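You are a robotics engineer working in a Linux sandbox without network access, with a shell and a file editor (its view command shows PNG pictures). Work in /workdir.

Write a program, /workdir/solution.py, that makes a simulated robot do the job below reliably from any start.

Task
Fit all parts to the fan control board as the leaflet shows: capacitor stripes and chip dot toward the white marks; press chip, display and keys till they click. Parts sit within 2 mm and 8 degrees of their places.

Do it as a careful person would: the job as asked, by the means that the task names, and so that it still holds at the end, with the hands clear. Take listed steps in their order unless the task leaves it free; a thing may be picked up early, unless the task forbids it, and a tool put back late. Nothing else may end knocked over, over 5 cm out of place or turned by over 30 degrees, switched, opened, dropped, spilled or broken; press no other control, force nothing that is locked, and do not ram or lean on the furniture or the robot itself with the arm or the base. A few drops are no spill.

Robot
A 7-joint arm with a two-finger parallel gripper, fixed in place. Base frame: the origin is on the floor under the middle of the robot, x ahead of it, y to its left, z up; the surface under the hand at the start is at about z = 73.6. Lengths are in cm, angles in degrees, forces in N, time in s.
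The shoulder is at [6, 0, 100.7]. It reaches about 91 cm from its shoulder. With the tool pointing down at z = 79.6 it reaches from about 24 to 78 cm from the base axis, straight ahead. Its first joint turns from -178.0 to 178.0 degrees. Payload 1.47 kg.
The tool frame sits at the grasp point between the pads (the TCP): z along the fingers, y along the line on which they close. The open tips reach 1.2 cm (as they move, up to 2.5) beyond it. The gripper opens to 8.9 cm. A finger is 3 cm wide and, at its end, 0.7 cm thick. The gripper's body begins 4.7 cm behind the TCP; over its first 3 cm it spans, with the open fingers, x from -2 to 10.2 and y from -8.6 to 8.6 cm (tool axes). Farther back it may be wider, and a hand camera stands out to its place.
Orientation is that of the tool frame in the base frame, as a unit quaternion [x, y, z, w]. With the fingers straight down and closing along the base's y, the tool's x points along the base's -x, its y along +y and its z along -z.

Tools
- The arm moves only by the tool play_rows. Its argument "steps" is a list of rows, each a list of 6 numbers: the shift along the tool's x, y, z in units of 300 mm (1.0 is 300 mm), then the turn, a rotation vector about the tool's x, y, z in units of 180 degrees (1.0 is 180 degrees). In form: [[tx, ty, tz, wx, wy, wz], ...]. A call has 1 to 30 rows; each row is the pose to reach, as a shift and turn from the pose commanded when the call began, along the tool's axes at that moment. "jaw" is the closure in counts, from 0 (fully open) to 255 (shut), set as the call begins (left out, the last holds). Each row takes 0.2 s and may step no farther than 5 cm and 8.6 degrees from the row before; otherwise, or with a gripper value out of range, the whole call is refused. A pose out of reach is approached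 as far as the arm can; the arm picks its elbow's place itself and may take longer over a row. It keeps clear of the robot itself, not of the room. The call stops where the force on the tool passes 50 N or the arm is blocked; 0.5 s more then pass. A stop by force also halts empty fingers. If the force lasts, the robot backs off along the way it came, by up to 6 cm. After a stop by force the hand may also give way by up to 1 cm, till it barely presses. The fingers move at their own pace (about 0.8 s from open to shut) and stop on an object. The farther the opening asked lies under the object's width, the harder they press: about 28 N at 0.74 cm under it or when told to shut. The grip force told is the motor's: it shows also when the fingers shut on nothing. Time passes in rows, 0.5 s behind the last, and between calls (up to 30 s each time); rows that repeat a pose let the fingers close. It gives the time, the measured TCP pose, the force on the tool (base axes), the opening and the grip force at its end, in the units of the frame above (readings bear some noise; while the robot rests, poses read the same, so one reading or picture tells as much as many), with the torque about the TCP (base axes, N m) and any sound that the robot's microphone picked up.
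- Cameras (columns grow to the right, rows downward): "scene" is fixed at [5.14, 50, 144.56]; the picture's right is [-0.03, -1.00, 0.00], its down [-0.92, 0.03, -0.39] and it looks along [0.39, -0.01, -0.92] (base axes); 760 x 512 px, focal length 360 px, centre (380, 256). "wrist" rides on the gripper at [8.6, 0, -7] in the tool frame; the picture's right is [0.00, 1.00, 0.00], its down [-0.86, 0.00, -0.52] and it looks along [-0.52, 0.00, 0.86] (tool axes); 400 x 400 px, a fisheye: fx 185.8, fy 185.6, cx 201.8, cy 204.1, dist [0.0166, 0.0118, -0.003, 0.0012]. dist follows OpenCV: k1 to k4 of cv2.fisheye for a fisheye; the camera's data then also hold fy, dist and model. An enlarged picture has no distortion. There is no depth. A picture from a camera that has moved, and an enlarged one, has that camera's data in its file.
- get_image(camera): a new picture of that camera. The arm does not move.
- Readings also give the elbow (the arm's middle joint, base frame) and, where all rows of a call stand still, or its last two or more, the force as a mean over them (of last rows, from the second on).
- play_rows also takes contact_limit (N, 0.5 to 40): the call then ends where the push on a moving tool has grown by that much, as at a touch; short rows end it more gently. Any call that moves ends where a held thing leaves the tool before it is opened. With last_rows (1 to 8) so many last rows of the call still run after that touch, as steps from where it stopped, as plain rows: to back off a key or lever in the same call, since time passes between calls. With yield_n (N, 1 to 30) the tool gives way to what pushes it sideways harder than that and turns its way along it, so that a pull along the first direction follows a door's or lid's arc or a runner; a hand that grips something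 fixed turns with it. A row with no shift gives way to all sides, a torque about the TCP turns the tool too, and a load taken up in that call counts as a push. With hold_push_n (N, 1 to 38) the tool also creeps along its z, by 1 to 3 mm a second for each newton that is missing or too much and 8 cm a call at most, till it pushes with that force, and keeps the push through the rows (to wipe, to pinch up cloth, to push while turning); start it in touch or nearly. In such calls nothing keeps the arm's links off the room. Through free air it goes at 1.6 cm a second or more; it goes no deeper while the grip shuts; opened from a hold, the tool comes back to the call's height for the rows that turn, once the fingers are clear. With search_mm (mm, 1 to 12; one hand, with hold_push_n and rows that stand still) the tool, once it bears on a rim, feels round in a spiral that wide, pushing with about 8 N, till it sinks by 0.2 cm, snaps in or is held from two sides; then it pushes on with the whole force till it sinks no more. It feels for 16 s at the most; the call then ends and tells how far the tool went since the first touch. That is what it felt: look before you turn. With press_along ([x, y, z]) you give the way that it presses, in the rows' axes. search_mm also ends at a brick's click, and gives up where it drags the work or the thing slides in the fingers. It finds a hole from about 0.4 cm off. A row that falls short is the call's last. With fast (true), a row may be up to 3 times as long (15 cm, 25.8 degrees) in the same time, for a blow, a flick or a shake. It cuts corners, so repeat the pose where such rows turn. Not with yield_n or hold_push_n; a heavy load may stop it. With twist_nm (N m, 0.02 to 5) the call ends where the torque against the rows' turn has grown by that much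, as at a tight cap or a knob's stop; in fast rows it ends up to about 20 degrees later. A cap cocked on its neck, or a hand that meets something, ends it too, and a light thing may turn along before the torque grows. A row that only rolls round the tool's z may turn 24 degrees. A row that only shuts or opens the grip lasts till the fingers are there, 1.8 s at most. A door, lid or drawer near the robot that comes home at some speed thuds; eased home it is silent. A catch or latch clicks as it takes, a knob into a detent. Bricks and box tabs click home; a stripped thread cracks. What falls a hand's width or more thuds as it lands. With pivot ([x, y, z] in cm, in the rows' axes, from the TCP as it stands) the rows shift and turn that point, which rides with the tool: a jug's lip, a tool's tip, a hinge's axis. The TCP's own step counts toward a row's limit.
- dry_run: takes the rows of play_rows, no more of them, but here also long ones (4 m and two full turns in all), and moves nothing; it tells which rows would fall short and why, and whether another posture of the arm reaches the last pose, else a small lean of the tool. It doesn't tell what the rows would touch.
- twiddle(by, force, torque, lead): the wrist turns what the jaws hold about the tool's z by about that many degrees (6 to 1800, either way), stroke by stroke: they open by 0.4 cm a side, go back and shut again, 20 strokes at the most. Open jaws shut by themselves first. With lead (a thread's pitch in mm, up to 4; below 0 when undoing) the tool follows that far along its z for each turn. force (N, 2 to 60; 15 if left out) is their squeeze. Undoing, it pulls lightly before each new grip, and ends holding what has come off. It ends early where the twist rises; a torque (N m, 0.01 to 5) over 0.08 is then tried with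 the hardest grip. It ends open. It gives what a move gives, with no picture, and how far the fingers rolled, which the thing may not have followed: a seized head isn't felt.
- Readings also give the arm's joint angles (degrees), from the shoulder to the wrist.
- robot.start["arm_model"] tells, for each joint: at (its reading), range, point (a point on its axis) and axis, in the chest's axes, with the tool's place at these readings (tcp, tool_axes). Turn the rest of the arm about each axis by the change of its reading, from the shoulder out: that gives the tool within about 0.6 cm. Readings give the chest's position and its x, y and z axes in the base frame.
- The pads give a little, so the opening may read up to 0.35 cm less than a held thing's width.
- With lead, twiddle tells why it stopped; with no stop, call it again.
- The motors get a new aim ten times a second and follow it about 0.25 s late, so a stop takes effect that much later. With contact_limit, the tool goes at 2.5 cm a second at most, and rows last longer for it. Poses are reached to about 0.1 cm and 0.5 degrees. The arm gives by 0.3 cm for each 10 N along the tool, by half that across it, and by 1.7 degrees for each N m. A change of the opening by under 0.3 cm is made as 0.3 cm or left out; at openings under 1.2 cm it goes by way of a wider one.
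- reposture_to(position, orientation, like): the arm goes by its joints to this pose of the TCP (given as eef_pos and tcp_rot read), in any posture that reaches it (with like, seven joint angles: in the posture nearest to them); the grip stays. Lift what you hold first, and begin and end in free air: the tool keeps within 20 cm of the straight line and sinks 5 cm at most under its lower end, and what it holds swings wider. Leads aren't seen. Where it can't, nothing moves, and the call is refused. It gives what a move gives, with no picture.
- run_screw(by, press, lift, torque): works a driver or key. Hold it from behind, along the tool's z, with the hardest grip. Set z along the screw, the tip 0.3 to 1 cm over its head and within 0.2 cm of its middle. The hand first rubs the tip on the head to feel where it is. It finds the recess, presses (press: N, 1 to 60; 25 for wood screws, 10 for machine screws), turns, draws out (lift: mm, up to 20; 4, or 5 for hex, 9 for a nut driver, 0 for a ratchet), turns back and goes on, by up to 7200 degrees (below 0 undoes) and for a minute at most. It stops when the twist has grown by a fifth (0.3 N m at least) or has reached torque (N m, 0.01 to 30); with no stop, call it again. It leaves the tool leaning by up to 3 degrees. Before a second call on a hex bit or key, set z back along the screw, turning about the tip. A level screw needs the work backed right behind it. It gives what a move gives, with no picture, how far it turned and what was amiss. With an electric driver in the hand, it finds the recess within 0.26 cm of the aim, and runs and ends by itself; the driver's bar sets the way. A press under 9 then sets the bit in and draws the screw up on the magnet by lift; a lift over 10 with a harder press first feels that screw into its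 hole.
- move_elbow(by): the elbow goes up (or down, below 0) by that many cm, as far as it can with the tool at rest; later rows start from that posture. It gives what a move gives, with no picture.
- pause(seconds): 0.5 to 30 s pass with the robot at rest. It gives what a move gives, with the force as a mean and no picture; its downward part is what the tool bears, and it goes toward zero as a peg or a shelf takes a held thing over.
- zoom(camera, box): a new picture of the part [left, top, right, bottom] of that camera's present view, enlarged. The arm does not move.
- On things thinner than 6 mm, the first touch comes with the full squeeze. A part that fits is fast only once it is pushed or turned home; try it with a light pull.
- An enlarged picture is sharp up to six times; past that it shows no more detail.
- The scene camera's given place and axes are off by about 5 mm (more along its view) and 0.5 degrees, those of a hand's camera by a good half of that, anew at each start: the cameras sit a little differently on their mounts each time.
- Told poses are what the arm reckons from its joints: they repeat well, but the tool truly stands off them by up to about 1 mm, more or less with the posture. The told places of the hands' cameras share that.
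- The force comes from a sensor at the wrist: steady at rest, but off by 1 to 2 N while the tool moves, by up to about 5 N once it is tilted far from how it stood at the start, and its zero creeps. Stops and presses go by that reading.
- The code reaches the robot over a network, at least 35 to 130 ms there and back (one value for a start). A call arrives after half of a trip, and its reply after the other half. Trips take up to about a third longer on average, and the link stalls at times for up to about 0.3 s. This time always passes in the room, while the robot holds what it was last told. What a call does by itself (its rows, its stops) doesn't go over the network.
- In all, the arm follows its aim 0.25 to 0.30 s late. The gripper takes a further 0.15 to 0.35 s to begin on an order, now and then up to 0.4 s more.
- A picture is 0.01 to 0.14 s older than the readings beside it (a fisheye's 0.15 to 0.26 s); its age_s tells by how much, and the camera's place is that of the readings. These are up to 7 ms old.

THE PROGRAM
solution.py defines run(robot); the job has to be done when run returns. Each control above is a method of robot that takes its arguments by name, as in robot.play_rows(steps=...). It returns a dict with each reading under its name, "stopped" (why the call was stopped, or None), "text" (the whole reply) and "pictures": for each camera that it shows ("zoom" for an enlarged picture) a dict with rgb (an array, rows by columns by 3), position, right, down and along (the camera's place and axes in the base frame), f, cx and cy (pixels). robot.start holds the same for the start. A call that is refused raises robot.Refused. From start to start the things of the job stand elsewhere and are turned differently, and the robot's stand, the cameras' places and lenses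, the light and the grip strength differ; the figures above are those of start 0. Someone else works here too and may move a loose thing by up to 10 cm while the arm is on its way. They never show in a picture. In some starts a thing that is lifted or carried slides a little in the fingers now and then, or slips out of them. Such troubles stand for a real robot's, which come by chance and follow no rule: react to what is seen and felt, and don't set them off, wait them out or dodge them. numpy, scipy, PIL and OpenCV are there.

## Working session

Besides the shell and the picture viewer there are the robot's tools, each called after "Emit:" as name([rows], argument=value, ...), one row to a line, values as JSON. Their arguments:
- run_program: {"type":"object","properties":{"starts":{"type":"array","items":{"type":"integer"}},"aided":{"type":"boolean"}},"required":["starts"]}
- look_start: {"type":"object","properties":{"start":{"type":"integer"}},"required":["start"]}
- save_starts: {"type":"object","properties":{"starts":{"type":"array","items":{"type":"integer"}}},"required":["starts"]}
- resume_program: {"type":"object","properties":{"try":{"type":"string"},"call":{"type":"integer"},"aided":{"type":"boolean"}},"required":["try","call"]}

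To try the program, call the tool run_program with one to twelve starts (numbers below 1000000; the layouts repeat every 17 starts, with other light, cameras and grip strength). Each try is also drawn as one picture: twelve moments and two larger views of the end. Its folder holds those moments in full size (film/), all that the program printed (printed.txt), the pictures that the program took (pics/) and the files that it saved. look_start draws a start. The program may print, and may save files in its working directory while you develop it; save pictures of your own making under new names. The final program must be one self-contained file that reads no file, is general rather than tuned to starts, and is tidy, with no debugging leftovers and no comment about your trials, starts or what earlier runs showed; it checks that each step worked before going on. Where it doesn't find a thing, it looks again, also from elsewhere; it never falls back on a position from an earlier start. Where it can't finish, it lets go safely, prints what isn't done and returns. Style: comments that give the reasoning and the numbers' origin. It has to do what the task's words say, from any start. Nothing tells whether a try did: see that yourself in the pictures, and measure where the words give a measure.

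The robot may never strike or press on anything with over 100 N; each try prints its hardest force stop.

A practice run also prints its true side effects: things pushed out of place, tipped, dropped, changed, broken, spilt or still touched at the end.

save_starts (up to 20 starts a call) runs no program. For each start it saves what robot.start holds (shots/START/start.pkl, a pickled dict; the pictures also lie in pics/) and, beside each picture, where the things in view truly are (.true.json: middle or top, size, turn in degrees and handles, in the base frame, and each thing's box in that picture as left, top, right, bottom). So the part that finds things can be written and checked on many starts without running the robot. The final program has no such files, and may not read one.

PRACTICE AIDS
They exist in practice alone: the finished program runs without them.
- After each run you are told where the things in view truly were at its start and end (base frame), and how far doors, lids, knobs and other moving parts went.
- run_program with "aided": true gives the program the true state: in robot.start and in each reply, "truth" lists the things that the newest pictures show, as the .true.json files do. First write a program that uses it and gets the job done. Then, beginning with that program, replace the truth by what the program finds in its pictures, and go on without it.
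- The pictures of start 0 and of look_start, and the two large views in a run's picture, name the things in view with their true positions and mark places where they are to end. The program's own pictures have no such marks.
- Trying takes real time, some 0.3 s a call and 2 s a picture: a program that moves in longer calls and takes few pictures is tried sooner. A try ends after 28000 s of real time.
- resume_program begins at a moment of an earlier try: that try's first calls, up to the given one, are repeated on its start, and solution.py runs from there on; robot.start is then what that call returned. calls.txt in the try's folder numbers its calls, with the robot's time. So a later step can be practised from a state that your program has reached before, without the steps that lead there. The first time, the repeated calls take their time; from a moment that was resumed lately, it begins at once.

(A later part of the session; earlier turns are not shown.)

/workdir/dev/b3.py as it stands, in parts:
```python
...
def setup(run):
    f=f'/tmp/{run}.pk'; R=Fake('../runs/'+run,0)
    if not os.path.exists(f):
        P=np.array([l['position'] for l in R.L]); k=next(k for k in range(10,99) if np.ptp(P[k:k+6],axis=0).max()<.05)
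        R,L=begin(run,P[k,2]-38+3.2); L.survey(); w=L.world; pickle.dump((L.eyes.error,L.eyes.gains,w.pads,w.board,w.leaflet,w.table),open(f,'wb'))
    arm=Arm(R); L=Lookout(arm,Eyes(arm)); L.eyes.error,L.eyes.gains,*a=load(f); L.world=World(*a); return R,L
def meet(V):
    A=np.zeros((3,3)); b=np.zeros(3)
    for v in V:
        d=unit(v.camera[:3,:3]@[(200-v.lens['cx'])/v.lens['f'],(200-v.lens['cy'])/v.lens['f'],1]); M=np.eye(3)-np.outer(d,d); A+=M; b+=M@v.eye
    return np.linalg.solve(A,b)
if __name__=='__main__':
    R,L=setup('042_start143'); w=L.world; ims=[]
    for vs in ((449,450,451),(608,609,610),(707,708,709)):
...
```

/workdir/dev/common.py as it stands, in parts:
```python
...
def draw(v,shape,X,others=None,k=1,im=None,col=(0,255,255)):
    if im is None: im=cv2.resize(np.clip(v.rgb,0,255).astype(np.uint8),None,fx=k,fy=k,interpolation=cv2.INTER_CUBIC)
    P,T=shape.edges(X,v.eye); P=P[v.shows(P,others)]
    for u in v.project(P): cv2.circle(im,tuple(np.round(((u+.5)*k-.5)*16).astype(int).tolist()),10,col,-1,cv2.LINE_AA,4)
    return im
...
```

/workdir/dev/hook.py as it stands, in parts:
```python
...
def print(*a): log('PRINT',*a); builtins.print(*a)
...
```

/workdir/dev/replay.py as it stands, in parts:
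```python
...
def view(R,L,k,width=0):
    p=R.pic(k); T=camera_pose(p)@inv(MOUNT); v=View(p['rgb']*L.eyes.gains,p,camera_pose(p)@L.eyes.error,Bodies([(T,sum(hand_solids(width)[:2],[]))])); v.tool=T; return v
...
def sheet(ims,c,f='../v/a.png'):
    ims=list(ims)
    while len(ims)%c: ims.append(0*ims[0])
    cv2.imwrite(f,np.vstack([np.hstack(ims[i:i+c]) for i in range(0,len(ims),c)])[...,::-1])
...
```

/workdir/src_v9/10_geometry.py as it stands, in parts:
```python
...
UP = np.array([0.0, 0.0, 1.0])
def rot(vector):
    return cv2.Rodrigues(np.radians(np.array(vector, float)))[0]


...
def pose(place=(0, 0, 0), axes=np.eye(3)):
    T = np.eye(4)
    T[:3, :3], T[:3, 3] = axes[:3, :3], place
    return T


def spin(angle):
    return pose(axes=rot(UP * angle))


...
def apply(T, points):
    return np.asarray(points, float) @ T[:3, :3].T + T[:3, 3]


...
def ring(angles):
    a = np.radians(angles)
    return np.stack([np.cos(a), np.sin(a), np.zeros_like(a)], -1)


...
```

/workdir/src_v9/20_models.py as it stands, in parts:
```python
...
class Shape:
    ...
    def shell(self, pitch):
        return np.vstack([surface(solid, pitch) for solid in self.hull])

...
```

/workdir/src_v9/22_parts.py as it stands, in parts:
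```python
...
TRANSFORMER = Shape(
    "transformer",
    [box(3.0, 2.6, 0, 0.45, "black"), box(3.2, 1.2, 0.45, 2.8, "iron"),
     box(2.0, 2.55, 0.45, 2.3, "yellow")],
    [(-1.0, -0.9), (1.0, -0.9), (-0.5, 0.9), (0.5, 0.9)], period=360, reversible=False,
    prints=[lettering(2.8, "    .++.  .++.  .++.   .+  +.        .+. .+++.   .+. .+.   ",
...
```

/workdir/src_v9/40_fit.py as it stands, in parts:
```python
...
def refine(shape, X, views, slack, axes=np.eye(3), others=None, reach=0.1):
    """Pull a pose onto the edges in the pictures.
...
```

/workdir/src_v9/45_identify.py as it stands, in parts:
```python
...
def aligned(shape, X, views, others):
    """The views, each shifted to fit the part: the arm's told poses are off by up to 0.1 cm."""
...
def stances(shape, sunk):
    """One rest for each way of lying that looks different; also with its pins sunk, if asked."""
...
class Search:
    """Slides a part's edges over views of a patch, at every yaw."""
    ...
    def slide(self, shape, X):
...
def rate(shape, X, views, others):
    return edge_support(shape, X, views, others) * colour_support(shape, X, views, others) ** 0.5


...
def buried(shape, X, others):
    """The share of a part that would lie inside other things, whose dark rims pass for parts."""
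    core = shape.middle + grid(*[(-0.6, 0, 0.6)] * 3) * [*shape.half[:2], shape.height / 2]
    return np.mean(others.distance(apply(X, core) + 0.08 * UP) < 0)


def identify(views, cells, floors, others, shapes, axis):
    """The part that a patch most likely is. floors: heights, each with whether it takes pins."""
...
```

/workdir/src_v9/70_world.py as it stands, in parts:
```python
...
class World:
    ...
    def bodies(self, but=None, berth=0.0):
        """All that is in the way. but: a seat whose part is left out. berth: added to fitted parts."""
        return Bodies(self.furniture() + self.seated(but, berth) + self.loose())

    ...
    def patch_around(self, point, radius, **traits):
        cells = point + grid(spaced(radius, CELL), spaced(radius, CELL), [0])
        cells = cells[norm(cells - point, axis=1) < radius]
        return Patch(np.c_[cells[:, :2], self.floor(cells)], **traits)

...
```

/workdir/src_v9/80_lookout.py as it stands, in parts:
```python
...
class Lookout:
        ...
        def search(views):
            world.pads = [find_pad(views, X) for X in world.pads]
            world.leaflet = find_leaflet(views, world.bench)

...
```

```bash
cd /workdir && cat src/85_handler.py src/90_fitter.py
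```

```text
# ---------------------------------------------------------------------------
# Picking up and setting down
# ---------------------------------------------------------------------------

SQUEEZE = 0.75  # the opening is asked this far under the part's width, which gives about 20 N


def above(tool, height):
    """The tool drawn up along its pads, so that the fingers keep clear of the part between them."""
    return pose(sliding_axes(tool)[:, 2] * height) @ tool


def fit_held(shape, X, views, axes, forced):
    """The pose of a part between the pads, from a picture and the pose that it had before.

    One picture tells little of distance and tilt, so each change has to be paid for with
    edges that it explains. A carried part may sink a little; only a forced one turns much.
    """
    middle = apply(X, shape.middle)
    poses = [refine(shape, X, views, [0.1, 0.1, 0.003, 0.1, 0.1, 0.5],
                    rot(swing(UP, middle - views[0].eye)))]
    poses += [refine(shape, pose(axes[:, 2] * z) @ X, views, [0.03, 0.05, 0.15, 0.3, 1, 0.3], axes)
              for z in (0, -0.25, -0.5)]
    poses += [refine(shape, pose(middle + axes @ [x, 0, z], rot(axes[:, 1] * turn)) @ pose(-middle) @ X,
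                     views, [0.15, 0.03, 0.15, 0.5, 8, 0.5], axes, reach=0.15)
              for x, z, turn in product((-0.3, 0, 0.3), (-0.3, 0, 0.3), (-15, 0, 15))]
    marks = [edge_marks(shape, Y, views) for Y in poses]
    most = max(1, *(lengths.sum() for _, lengths in marks))
    merits = [(support - 0.3) @ lengths / most - 0.03 * (Y is not poses[0])
              - np.abs((apply(Y, shape.middle) - middle) @ axes) @ [0.25, 0, 0.07]
              - norm(rotvec(Y @ inv(X))) / (400 if forced else 130)
              for Y, (support, lengths) in zip(poses, marks)]
    return poses[np.argmax(merits)]


class Handler:
    """Takes a part, keeps track of how it sits in the fingers, and lets it go."""

    def __init__(self, lookout):
        self.lookout, self.arm, self.eyes = lookout, lookout.arm, lookout.eyes
        self.shape = self.grip = None  # of the held part
        self.picks = []                # the tool's poses each time that this part was picked up
        self.stuck = []                # where parts would not come out of the foam
        self.slipped = False           # a part has left the fingers by itself
        self.last_held = {}            # for a shape: the pose in which it last left the fingers

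    @property
    def world(self):
        return self.lookout.world

    @property
    def load_pose(self):
        return self.arm.tool @ inv(self.grip.tool)

    def opening(self, tool, width, bodies):
        """The widest of a few openings for which the fingers have room to spare."""
        needed = min(CLEARANCE, finger_gap(bodies, tool, width + 2 * PLAY)) - 0.05
        plays = [p for p in (0.8, 0.55) if all(finger_gap(bodies, tool, width + 2 * q) > needed
                                               for q in (0.6, p + 0.2))]
        return width + 2 * max(plays, default=PLAY)

    def lower(self, tool, pace=2.5):
        if not self.arm.move(tool, pace=pace, contact_limit=6):
            raise Trouble(f"stopped on the way down ({self.arm.stopped})")

    def confirm(self, thing):
        """Checks that a part still lies in front of the fingers, and corrects its place."""
        shape, others = thing.shape, self.world.bodies()
        views = [self.eyes.look(thing.centre, shape.radius + 1)]
        X = refine(shape, thing.pose, views, [0.15, 0.15, 0.01, 0.01, 0.01, 3], others=others)
        if rate(shape, X, views, others) < 0.8 * LIKELY and edge_support(shape, X, views, others) < SURE:
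            raise Trouble("it is not where it was seen")
        thing.pose = X

    def grasp(self, thing, grip, squeeze=SQUEEZE):
        arm, bodies = self.arm, self.world.bodies(berth=BERTH)
        opening = self.opening(thing.pose @ grip.tool, grip.width, bodies)
        self.picks.append(thing.pose @ grip.tool)
        arm.set_width(opening)
        self.lookout.go(above(self.picks[-1], HOVER))
        self.confirm(thing)
        tool = self.picks[-1] = thing.pose @ grip.tool
        arm.zero = arm.force
        self.lower(above(tool, 2.5))
        self.lower(above(tool, 0.4))
        arm.move(tool, pace=0.15, contact_limit=3)
        if arm.bearing > 1.5:  # fingers that shut while they bear on the ground jam against it
            arm.ease()
        arm.set_width(grip.width - squeeze)
        if abs(arm.width - grip.width) > 0.4:
            arm.set_width(opening)
            raise Trouble("the fingers missed it")
        self.shape, self.grip = thing.shape, grip._replace(width=arm.width)
        # The fingers centre the part; along the pads it stays where it lay.
        offset = apply(inv(tool), arm.tool[:3, 3]) * [1, 0, 1]
        self.note_load(arm.tool @ pose(-offset) @ inv(grip.tool))

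    def draw_out(self, pad):
        """Lifts the held part's pins out of the foam.

        Beside a slit they stick, and the pad (2.4 N, half that by its edge) comes along. It is
        then set back, and all that it may have shifted has to be found anew.
        """
        arm = self.arm
        for height in (0.7, 1.4):
            arm.shift(0.7 * UP, pace=0.3)
            arm.settle()
            if arm.bearing < -0.8:
                arm.shift(-height * UP, pace=0.3, contact_limit=4)
                self.stuck.append(self.load_pose[:3, 3])
                self.let_go()
                self.world.forget(pad[:3, 3], 18)
                raise Setback("it sticks in the foam")

    def pry(self, turn):
        """Tips the held part over, bearing on the pad with 10 N. Held flat, it has to follow."""
        arm = self.arm
        for angle in [0] + [turn / 11] * 11:
            if arm.width > self.grip.width - 0.25:
                give = pose(GIVE * (arm.force - arm.zero - 10 * UP))
                arm.move(give @ tipped(arm.tool, arm.width, angle))
        arm.ease()

    def sweep(self, tool, way):
        """Pushes a part along the ground, too gently to move anything else far."""
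        self.arm.set_width(0)
        self.lookout.go(raised(tool, HOVER))
        self.lower(raised(tool, 1.5))
        self.lower(tool, pace=0.3)
        self.arm.shift(way, pace=0.3, contact_limit=3)
        self.world.forget(tool[:3, 3] + way / 2, norm(way) / 2 + 2)
        self.lookout.expect_at(self.arm.tip + 2 * unit(way))
        self.arm.shift(HOVER * UP)

    def pick_up(self, thing, place, elsewhere):
        """Lifts a part; gives the pose to set it down in, or None if it can go to its place."""
        planner = Planner(self.world, thing, place, self.picks)
        stuck = planner.pad is not None and any(norm(thing.centre - spot) < 2.5 for spot in self.stuck)
        if stuck:
            grip, turn = planner.lever()
            rest = planner.parking(grip)
            self.grasp(thing, grip, squeeze=grip.width)
            self.pry(turn)
        else:
            try:
                grip, rest = planner.haul() if elsewhere else planner.plan()
            except Cornered:
                self.sweep(*planner.stroke())
                raise
            self.grasp(thing, grip)
        if planner.pad is not None:
            self.draw_out(planner.pad)
        self.lift(forced=stuck)
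        return rest

    def lift(self, forced=False):
        arm = self.arm
        arm.shift(UP, pace=0.3, rest=0)
        arm.shift(UP * (self.picks[-1][2, 3] + HOVER - arm.tool[2, 3]))
        self.look_at_load(forced)

    def note_load(self, X):
        self.grip = self.grip._replace(tool=inv(X) @ self.arm.tool)
        self.arm.load = apply(inv(self.grip.tool), self.shape.shell(0.6))

    def note_empty(self):
        self.last_held[self.shape] = self.load_pose
        self.shape, self.arm.load = None, np.zeros((0, 3))

    def holding(self):
        """Empty fingers go on shutting, and their force dies away."""
        self.arm.settle()
        if self.shape and (self.arm.grip_force < 3 or self.arm.width < 0.3):
            self.note_empty()
            self.slipped = True
            self.lookout.expect_at(self.arm.tip)
        return self.shape is not None

    def empty_hand(self):
        """What slips may lodge between the knuckles, so the hand is opened where the part came from.

        It goes low, unless the part has likely fallen back there.
        """
        arm, tool = self.arm, self.picks[-1]
        self.slipped, near = False, norm((arm.tool - tool)[:2, 3]) < 6
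        if not near:
            self.lookout.go(raised(tool, HOVER))
            arm.move(raised(tool, 0.7), pace=0.2, contact_limit=3)
        arm.set_width(self.grip.width + 2 * PLAY)
        if not near:
            self.world.patches.append(self.world.patch_around(arm.tool[:3, 3], 2.8))
            arm.shift(HOVER * UP)

    def look_at_load(self, forced=False):
        """Measures how the held part sits; it may have slid or turned between the pads."""
        if not self.holding():
            raise Trouble("it slipped out of the fingers")
        shape, X = self.shape, self.load_pose
        views = [self.eyes.look(apply(X, shape.middle), shape.radius + 1)]
        self.note_load(fit_held(shape, X, views, sliding_axes(self.arm.tool), forced))

    def let_go(self):
        """Opens as far as there is room and draws the fingers out."""
        arm = self.arm
        self.lookout.expect_at(apply(self.load_pose, self.shape.middle), axis=self.load_pose[:3, 2])
        self.note_empty()
        arm.set_width(self.opening(arm.tool, arm.width, self.world.bodies(berth=BERTH)))
        arm.shift(sliding_axes(arm.tool)[:, 2] * HOVER, pace=1.5)

    def release_at(self, tool):
        """Lowers the held part toward a tool pose till it touches, and lets it go."""
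        if self.arm.move(raised(tool, 0.7), contact_limit=4):
            self.arm.touch(-2.7 * UP, 2.5)
        self.let_go()

    def set_down(self, X):
        self.lookout.go(raised(X @ self.grip.tool, HOVER))
        self.look_at_load()
        self.release_at(X @ self.grip.tool)

    def put_back(self):
        """Returns the held part to where it came from; failing that, to what lies below."""
        try:
            self.lookout.go(raised(self.picks[-1], HOVER))
            self.release_at(self.picks[-1])
        except Trouble:
            self.arm.shift(-40 * UP, contact_limit=3)
            self.let_go()


# ---------------------------------------------------------------------------
# Fitting. The board slides at 3 N, so a part is never rubbed over it to find its holes:
# it is borne down lightly, and lifted again if it does not sink.
# ---------------------------------------------------------------------------

def aims(shape):
    """Small shifts and turns with which to try a part in its seat, likeliest first.

    A hole takes a pin from 0.1 cm off. Only a round part's roll can be several degrees out.
    """
    shifts = [0 * UP, *0.14 * ring(np.arange(0, 360, 60)), *0.26 * ring(np.arange(30, 360, 60))]
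    rolls = (0, 10, -10, 20, -20) if shape.round and shape.pins else (0,)
    pairs = sorted(product(shifts, rolls), key=lambda aim: np.hypot(norm(aim[0]), aim[1] / 150))
    return [pose(shift) @ spin(roll) for shift, roll in pairs[:13]]


class Fitter(Handler):
    """Seats are poses in the board's frame, so they follow the board when it is found anew."""

    def best_seat(self, place):
        """Of the poses in which the held part fits its place, the easiest for the arm."""
        seats = [pose(place) @ spin(roll) for roll in range(0, 360, self.shape.period or 30)]
        bodies = self.world.bodies(berth=BERTH)
        efforts = [effort(self.over(seat, 0.15), self.grip.width, bodies, 0) for seat in seats]
        if np.isinf(min(efforts)):
            raise Trouble("held like this, it cannot reach its seat")
        return seats[np.argmin(efforts)]

    def over(self, seat, height):
        """The tool's pose that holds the part at a height over a seat."""
        return raised(self.world.board @ seat @ self.grip.tool, height)

    def offset(self, seat, X):
        return apply(inv(self.world.board @ seat), X[:3, 3])

    def approach(self, place):
        """Brings the held part close over its place, wherever the board now stands; gives the seat."""
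        for last in (False, True):
            seat = self.best_seat(place)
            self.lookout.go(self.over(seat, HOVER))
            self.look_at_load()
            if self.lookout.track_board(place, [(self.load_pose, self.shape.hull)]) or last:
                break
            self.lookout.locate_board()
        self.lower(self.over(seat, 1.6))
        self.look_at_load()
        self.best_seat(place)  # it may have slid on the way
        self.arm.zero = self.arm.force
        self.lower(self.over(seat, 0.9))
        return seat

    def tap(self, seat, height):
        """Bears the held part lightly down toward a height over a seat; gives the height reached."""
        self.arm.move(self.over(seat, height + 0.7), pace=0.4)
        self.arm.move(self.over(seat, height), pace=0.15)
        return self.offset(seat, self.load_pose)[2]

    def enter(self, seat):
        """Feels the held part into its holes; tells whether it sank."""
        arm, shape = self.arm, self.shape

        def sunk():
            return rim - self.offset(seat, self.load_pose)[2]

        # A first touch beside the holes tells how high the part stands when it is not in.
        across = unit(arm.tool[:3, 1] * [1, 1, 0]) @ self.world.board[:3, :3]
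        rim = self.tap(pose(0.33 * across) @ seat, 0.1 if shape.pins else 0.03)
        if shape.pins and rim < 0.2:
            arm.ease(0.7)
            rim = self.tap(pose(-0.33 * across) @ seat, 0.1)
            if rim < 0.2:
                raise Trouble("its pins are not underneath")
        rim = max(rim, 0.3)
        # Pins go in by 0.5 cm, and what has to click goes 0.25 cm before that.
        enough = 0.26 if shape.pins else 0.15
        for aim in aims(shape):
            arm.ease(0.4)
            if arm.bearing < -1.5:  # the holes hold it fast, and the board would come along
                arm.shift(-0.4 * UP)
                return True
            self.tap(seat @ aim, rim - 0.42)
            # A relay's pins are tight from the start. Others are only helped once they are part
            # way in: pushed while on the surface, a part turns between the pads.
            if sunk() < enough and (shape is RELAY or sunk() > 0.42 * enough):
                arm.push(26 if arm.tool[2, 2] < -0.93 and not shape.round else 12,
                         lambda: sunk() > enough + 0.03 or arm.clicked)
                self.look_at_load(forced=True)
                if angle_between(self.load_pose[:3, 2], UP) > 6:
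                    break
            if sunk() >= enough or arm.clicked:
                arm.ease()
                return True
        arm.ease(0.4)
        return False

    def insert(self, place):
        """Leaves the held part standing in its holes; gives its seat."""
        self.arm.clicked = False
        for _ in range(2):
            seat = self.approach(place)
            if self.enter(seat):
                self.let_go()
                return seat
            self.arm.shift(HOVER * UP)
            if self.shape is DISPLAY:  # its pins are keyed, so it may be the wrong way round
                self.note_load(self.load_pose @ spin(180))
        raise Trouble("it does not go into its holes")

    def pressing_tool(self, top):
        """A free tool pose with the shut finger tips on a point; upright if the arm allows."""
        bodies = self.world.bodies()
        for lean in (0, 12, -12, 25, -25):
            tools = [pose(top, leaning(azimuth_of(top) + yaw) @ turns(0, lean))
                     @ pose([0, -0.6 * np.sign(lean), -tip_reach(0)]) for yaw in range(0, 360, 30)]
            efforts = [effort(T, -2 * PLAY, bodies) - min(finger_gap(bodies, T, 0), 0.6) for T in tools]
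            if min(efforts) < np.inf:
                return tools[np.argmin(efforts)]
        raise Trouble("the fingers cannot get at its top")

    def check_seat(self, shape, seat):
        """The camera has to show the part standing in its seat."""
        X, others = self.world.board @ seat, self.world.bodies()
        views = [self.eyes.look(apply(X, shape.middle), shape.radius + 1)]
        Y = refine(shape, X, views, [0.1, 0.1, 0.3, 3, 3, 3], others=others, reach=0.15)
        if rate(shape, Y, views, others) < SEATED or shape.misfit(X, Y) > 15:
            raise Trouble("it does not stand in its seat")

    def press(self, shape, seat):
        """Presses a part home with the shut fingers, and checks the height of its top."""
        arm, world = self.arm, self.world
        tool = inv(world.board) @ self.pressing_tool(apply(world.board @ seat, UP * shape.height))
        self.lookout.go(raised(world.board @ tool, HOVER))
        self.lookout.track_board(seat[:3, 3], [(world.board @ seat, shape.hull)])
        self.check_seat(shape, seat)
        tool = world.board @ tool

        def proud():
            return arm.tool[2, 3] - tool[2, 3]

        def home():
            if shape in CLICKING:
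                return arm.clicked and arm.bearing > 8
            return proud() < 0.08 and arm.bearing > 22

        arm.set_width(0)
        self.lower(raised(tool, 1.6))
        self.lower(raised(tool, 0.6))
        arm.zero = arm.force
        arm.touch(-0.8 * UP)
        # Push fits take up to 35 N; the robot stops by itself at 50.
        arm.push(40, lambda: home() or proud() < -0.3)
        height = proud()
        arm.ease(0.1)
        arm.shift(HOVER * UP)
        if abs(height) > (0.1 if shape in CLICKING and not arm.clicked else 0.2):
            raise Trouble(f"after pressing, its top is {height:+.2f} cm off")

    def stands_in(self, thing, place):
        """The seat in which a part that was taken for loose already stands, if any."""
        shape = thing.shape
        for roll in range(0, 360, shape.period or 360):
            seat = pose(place) @ spin(roll)
            fits = shape.misfit(self.world.board @ seat, thing.pose) < 15 or not thing.roll_known
            if fits and np.abs(self.offset(seat, thing.pose)).max() < 0.3:
                return seat
        return None

    def advance(self, shape, place, elsewhere):
        """Takes a part of this shape one move nearer to its place, or home.

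        elsewhere: it is only moved to an open spot, where it can be seen and gripped anew.
        """
        world, thing = self.world, self.lookout.find(shape)
        # Whatever happens from here on, the part has to be looked for anew.
        world.things.remove(thing)
        self.lookout.expect_at(thing.centre)
        if shape is DISPLAY:
            # It reads the same either way up. At first it is taken to lie upright for the worker.
            thing.pose = same_way(thing.pose, self.last_held.get(shape, world.table))
        seat = None if elsewhere else self.stands_in(thing, place)
        if seat is None:
            rest = self.pick_up(thing, place, elsewhere)
            if rest is not None:
                self.set_down(rest)
                return
            seat = self.insert(place)
        self.press(shape, seat)
        world.fitted[place], world.patches, self.picks = (shape, seat), [], []

    def recover(self):
        """Gets the hand clear and empty. After a trouble on the board, that is checked over."""
        arm, world = self.arm, self.world
        at_board = (np.abs(apply(inv(world.board), arm.tip)) < [*BOARD.half, 10]).all()
        if arm.tip[2] < world.board[2, 3] + HOVER - 1:
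            arm.shift(HOVER * UP)
        if self.holding():
            self.put_back()
        with suppress(*FAULTS):
            if self.slipped:
                self.empty_hand()
            if at_board:
                self.lookout.review()

    def prepare(self):
        for _ in range(3):
            try:
                self.lookout.discover()
                self.lookout.calibrate()
                self.lookout.survey()
                return True
            except FAULTS as trouble:
                print(f"Looking around: {trouble}")
        return False

    def work(self):
        """Follows the leaflet as far as it can; gives the seats that stay open."""
        if not self.prepare():
            return SEATS
        world, moves, troubles = self.world, Counter(), 0
        while world.open_seats():
            shape, place = world.open_seats()[0]
            moves[place] += 1
            if moves[place] > 18 or troubles > 6:
                break
            try:
                self.advance(shape, place, elsewhere=troubles in (2, 5))
                troubles = 0
                if not world.open_seats():
                    self.lookout.review()
            except FAULTS as trouble:
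                print(f"{shape.name}: {trouble}")
                troubles += getattr(trouble, "weight", 1)
                self.recover()
        return world.open_seats()


def run(robot):
    arm = Arm(robot)
    left = Fitter(Lookout(arm, Eyes(arm))).work()
    print("Not fitted: " + ", ".join(shape.name for shape, _ in left) if left
          else "All parts are fitted.")
```

```bash
cd /workdir/dev && cat > b4.py <<'EOF'
from b3 import *
def propped(search, shape, X, views, others):
    """tilted variants"""
    middle = apply(X, shape.middle)
    tried=[]
    for stance in stances(shape, False):
        for yaw, way, tilt in product(range(0,360,15), (0,90,180,270), (20, 40)):
            if abs(stance[2,2])>.99 and yaw>=180: continue
            Y = spin(yaw) @ pose([0,0,0], rot(tilt*ring(way))) @ stance
            low = apply(Y, shape.shell(0.6))[:,2].min()
            Y[:3,3] += [*(search.centre - apply(Y, shape.middle))[:2], FLOOR - low]
            tried.append(search.slide(shape, Y))
    tried.sort(key=lambda m:-m.score)
    return tried
R,L=setup('042_start143'); w=L.world; ims=[]
for vs in ((449,450,451),(608,609,610),(707,708,709)):
    V=[view(R,L,k,3.9) for k in vs]; pa=w.patch_around(meet(V),2.0)
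    floors=[(h,h>w.table[2,3]+1) for h in np.unique(pa.cells[:,2].round(3))]
    print(floors); FLOOR=floors[0][0]
    others=w.bodies()
    t=time.time(); m=identify(V,pa.cells,floors,others,[TRANSFORMER],UP); t1=time.time()-t
    s=Search(V,pa.cells); t=time.time()
    T=propped(s,TRANSFORMER,m.pose,V,others); print(len(T),round(t1,1),round(time.time()-t,1),m.score)
    best=None
    for mm in T[:8]:
        X=refine(mm.shape,mm.pose,V,[.3,.3,.3,10,10,8],others=others,reach=.2)
        sc=rate(mm.shape,X,aligned(mm.shape,X,V,others),others)
        print('  ',round(mm.score,2),round(sc,2),round(buried(mm.shape,X,others),2),apply(X,mm.shape.middle),X[2,:3])
        if best is None or sc>best[0]: best=(sc,X)
    ims+=[cv2.resize(draw(v,TRANSFORMER,best[1]),(330,330),interpolation=cv2.INTER_AREA) for v in V]
sheet(ims,3)
EOF
python3 b4.py
```

```text
[(np.float64(74.41), np.False_), (np.float64(75.81), np.True_)]
768 2.2 2.2 0.21847454875868194
   0.44 0.29 0.0 [13.836 48.314 76.381] [ 0.799 -0.6   -0.042]
   0.43 0.5 0.0 [13.756 48.459 76.183] [ 0.728 -0.662 -0.18 ]
   0.42 0.56 0.0 [13.753 48.458 76.18 ] [-0.729  0.661 -0.179]
   0.42 0.23 0.0 [13.72  48.7   76.327] [-0.106  0.706  0.701]
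   0.4 0.25 0.0 [13.822 48.408 76.247] [-0.13   0.658  0.742]
   0.4 0.27 0.0 [13.852 48.272 76.43 ] [-0.749  0.66  -0.06 ]
   0.4 0.18 0.0 [13.671 48.755 76.145] [-0.247  0.969  0.003]
   0.4 0.25 0.0 [13.739 48.64  76.218] [-0.157  0.718  0.678]
[(np.float64(74.41), np.False_), (np.float64(75.81), np.True_)]
768 2.1 2.2 0.19654477610812532
   0.44 0.29 0.0 [13.835 48.321 76.375] [ 0.799 -0.6   -0.041]
   0.43 0.51 0.0 [13.751 48.458 76.189] [ 0.727 -0.664 -0.175]
   0.42 0.57 0.0 [13.741 48.456 76.172] [-0.727  0.664 -0.177]
   0.41 0.23 0.0 [13.699 48.727 76.337] [-0.093  0.707  0.701]
   0.4 0.25 0.0 [13.814 48.409 76.235] [-0.122  0.658  0.743]
   0.39 0.25 0.0 [13.722 48.668 76.237] [-0.14   0.717  0.683]
   0.39 0.28 0.0 [13.842 48.287 76.409] [-0.741  0.67  -0.045]
   0.39 0.14 0.0 [14.061 48.073 76.028] [ 0.03   0.741 -0.671]
[(np.float64(74.41), np.False_)]
768 1.6 2.1 0.6426046840717752
   0.54 0.46 0.0 [12.267 47.289 76.279] [ 0.986  0.014 -0.163]
   0.53 0.41 0.0 [12.216 47.453 76.079] [0.972 0.009 0.236]
   0.51 0.36 0.0 [12.269 47.235 76.373] [-0.248 -0.014  0.969]
   0.5 0.29 0.0 [12.363 46.847 76.568] [ 0.34  -0.008  0.94 ]
   0.47 0.3 0.0 [12.276 47.177 76.292] [ 0.97  -0.004  0.245]
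   0.47 0.31 0.0 [11.948 48.536 76.478] [-0.639 -0.02   0.769]
   0.47 0.28 0.0 [12.464 46.454 76.573] [ 0.646 -0.008  0.763]
   0.44 0.3 0.0 [12.021 48.26  76.398] [0.767 0.025 0.641]
```

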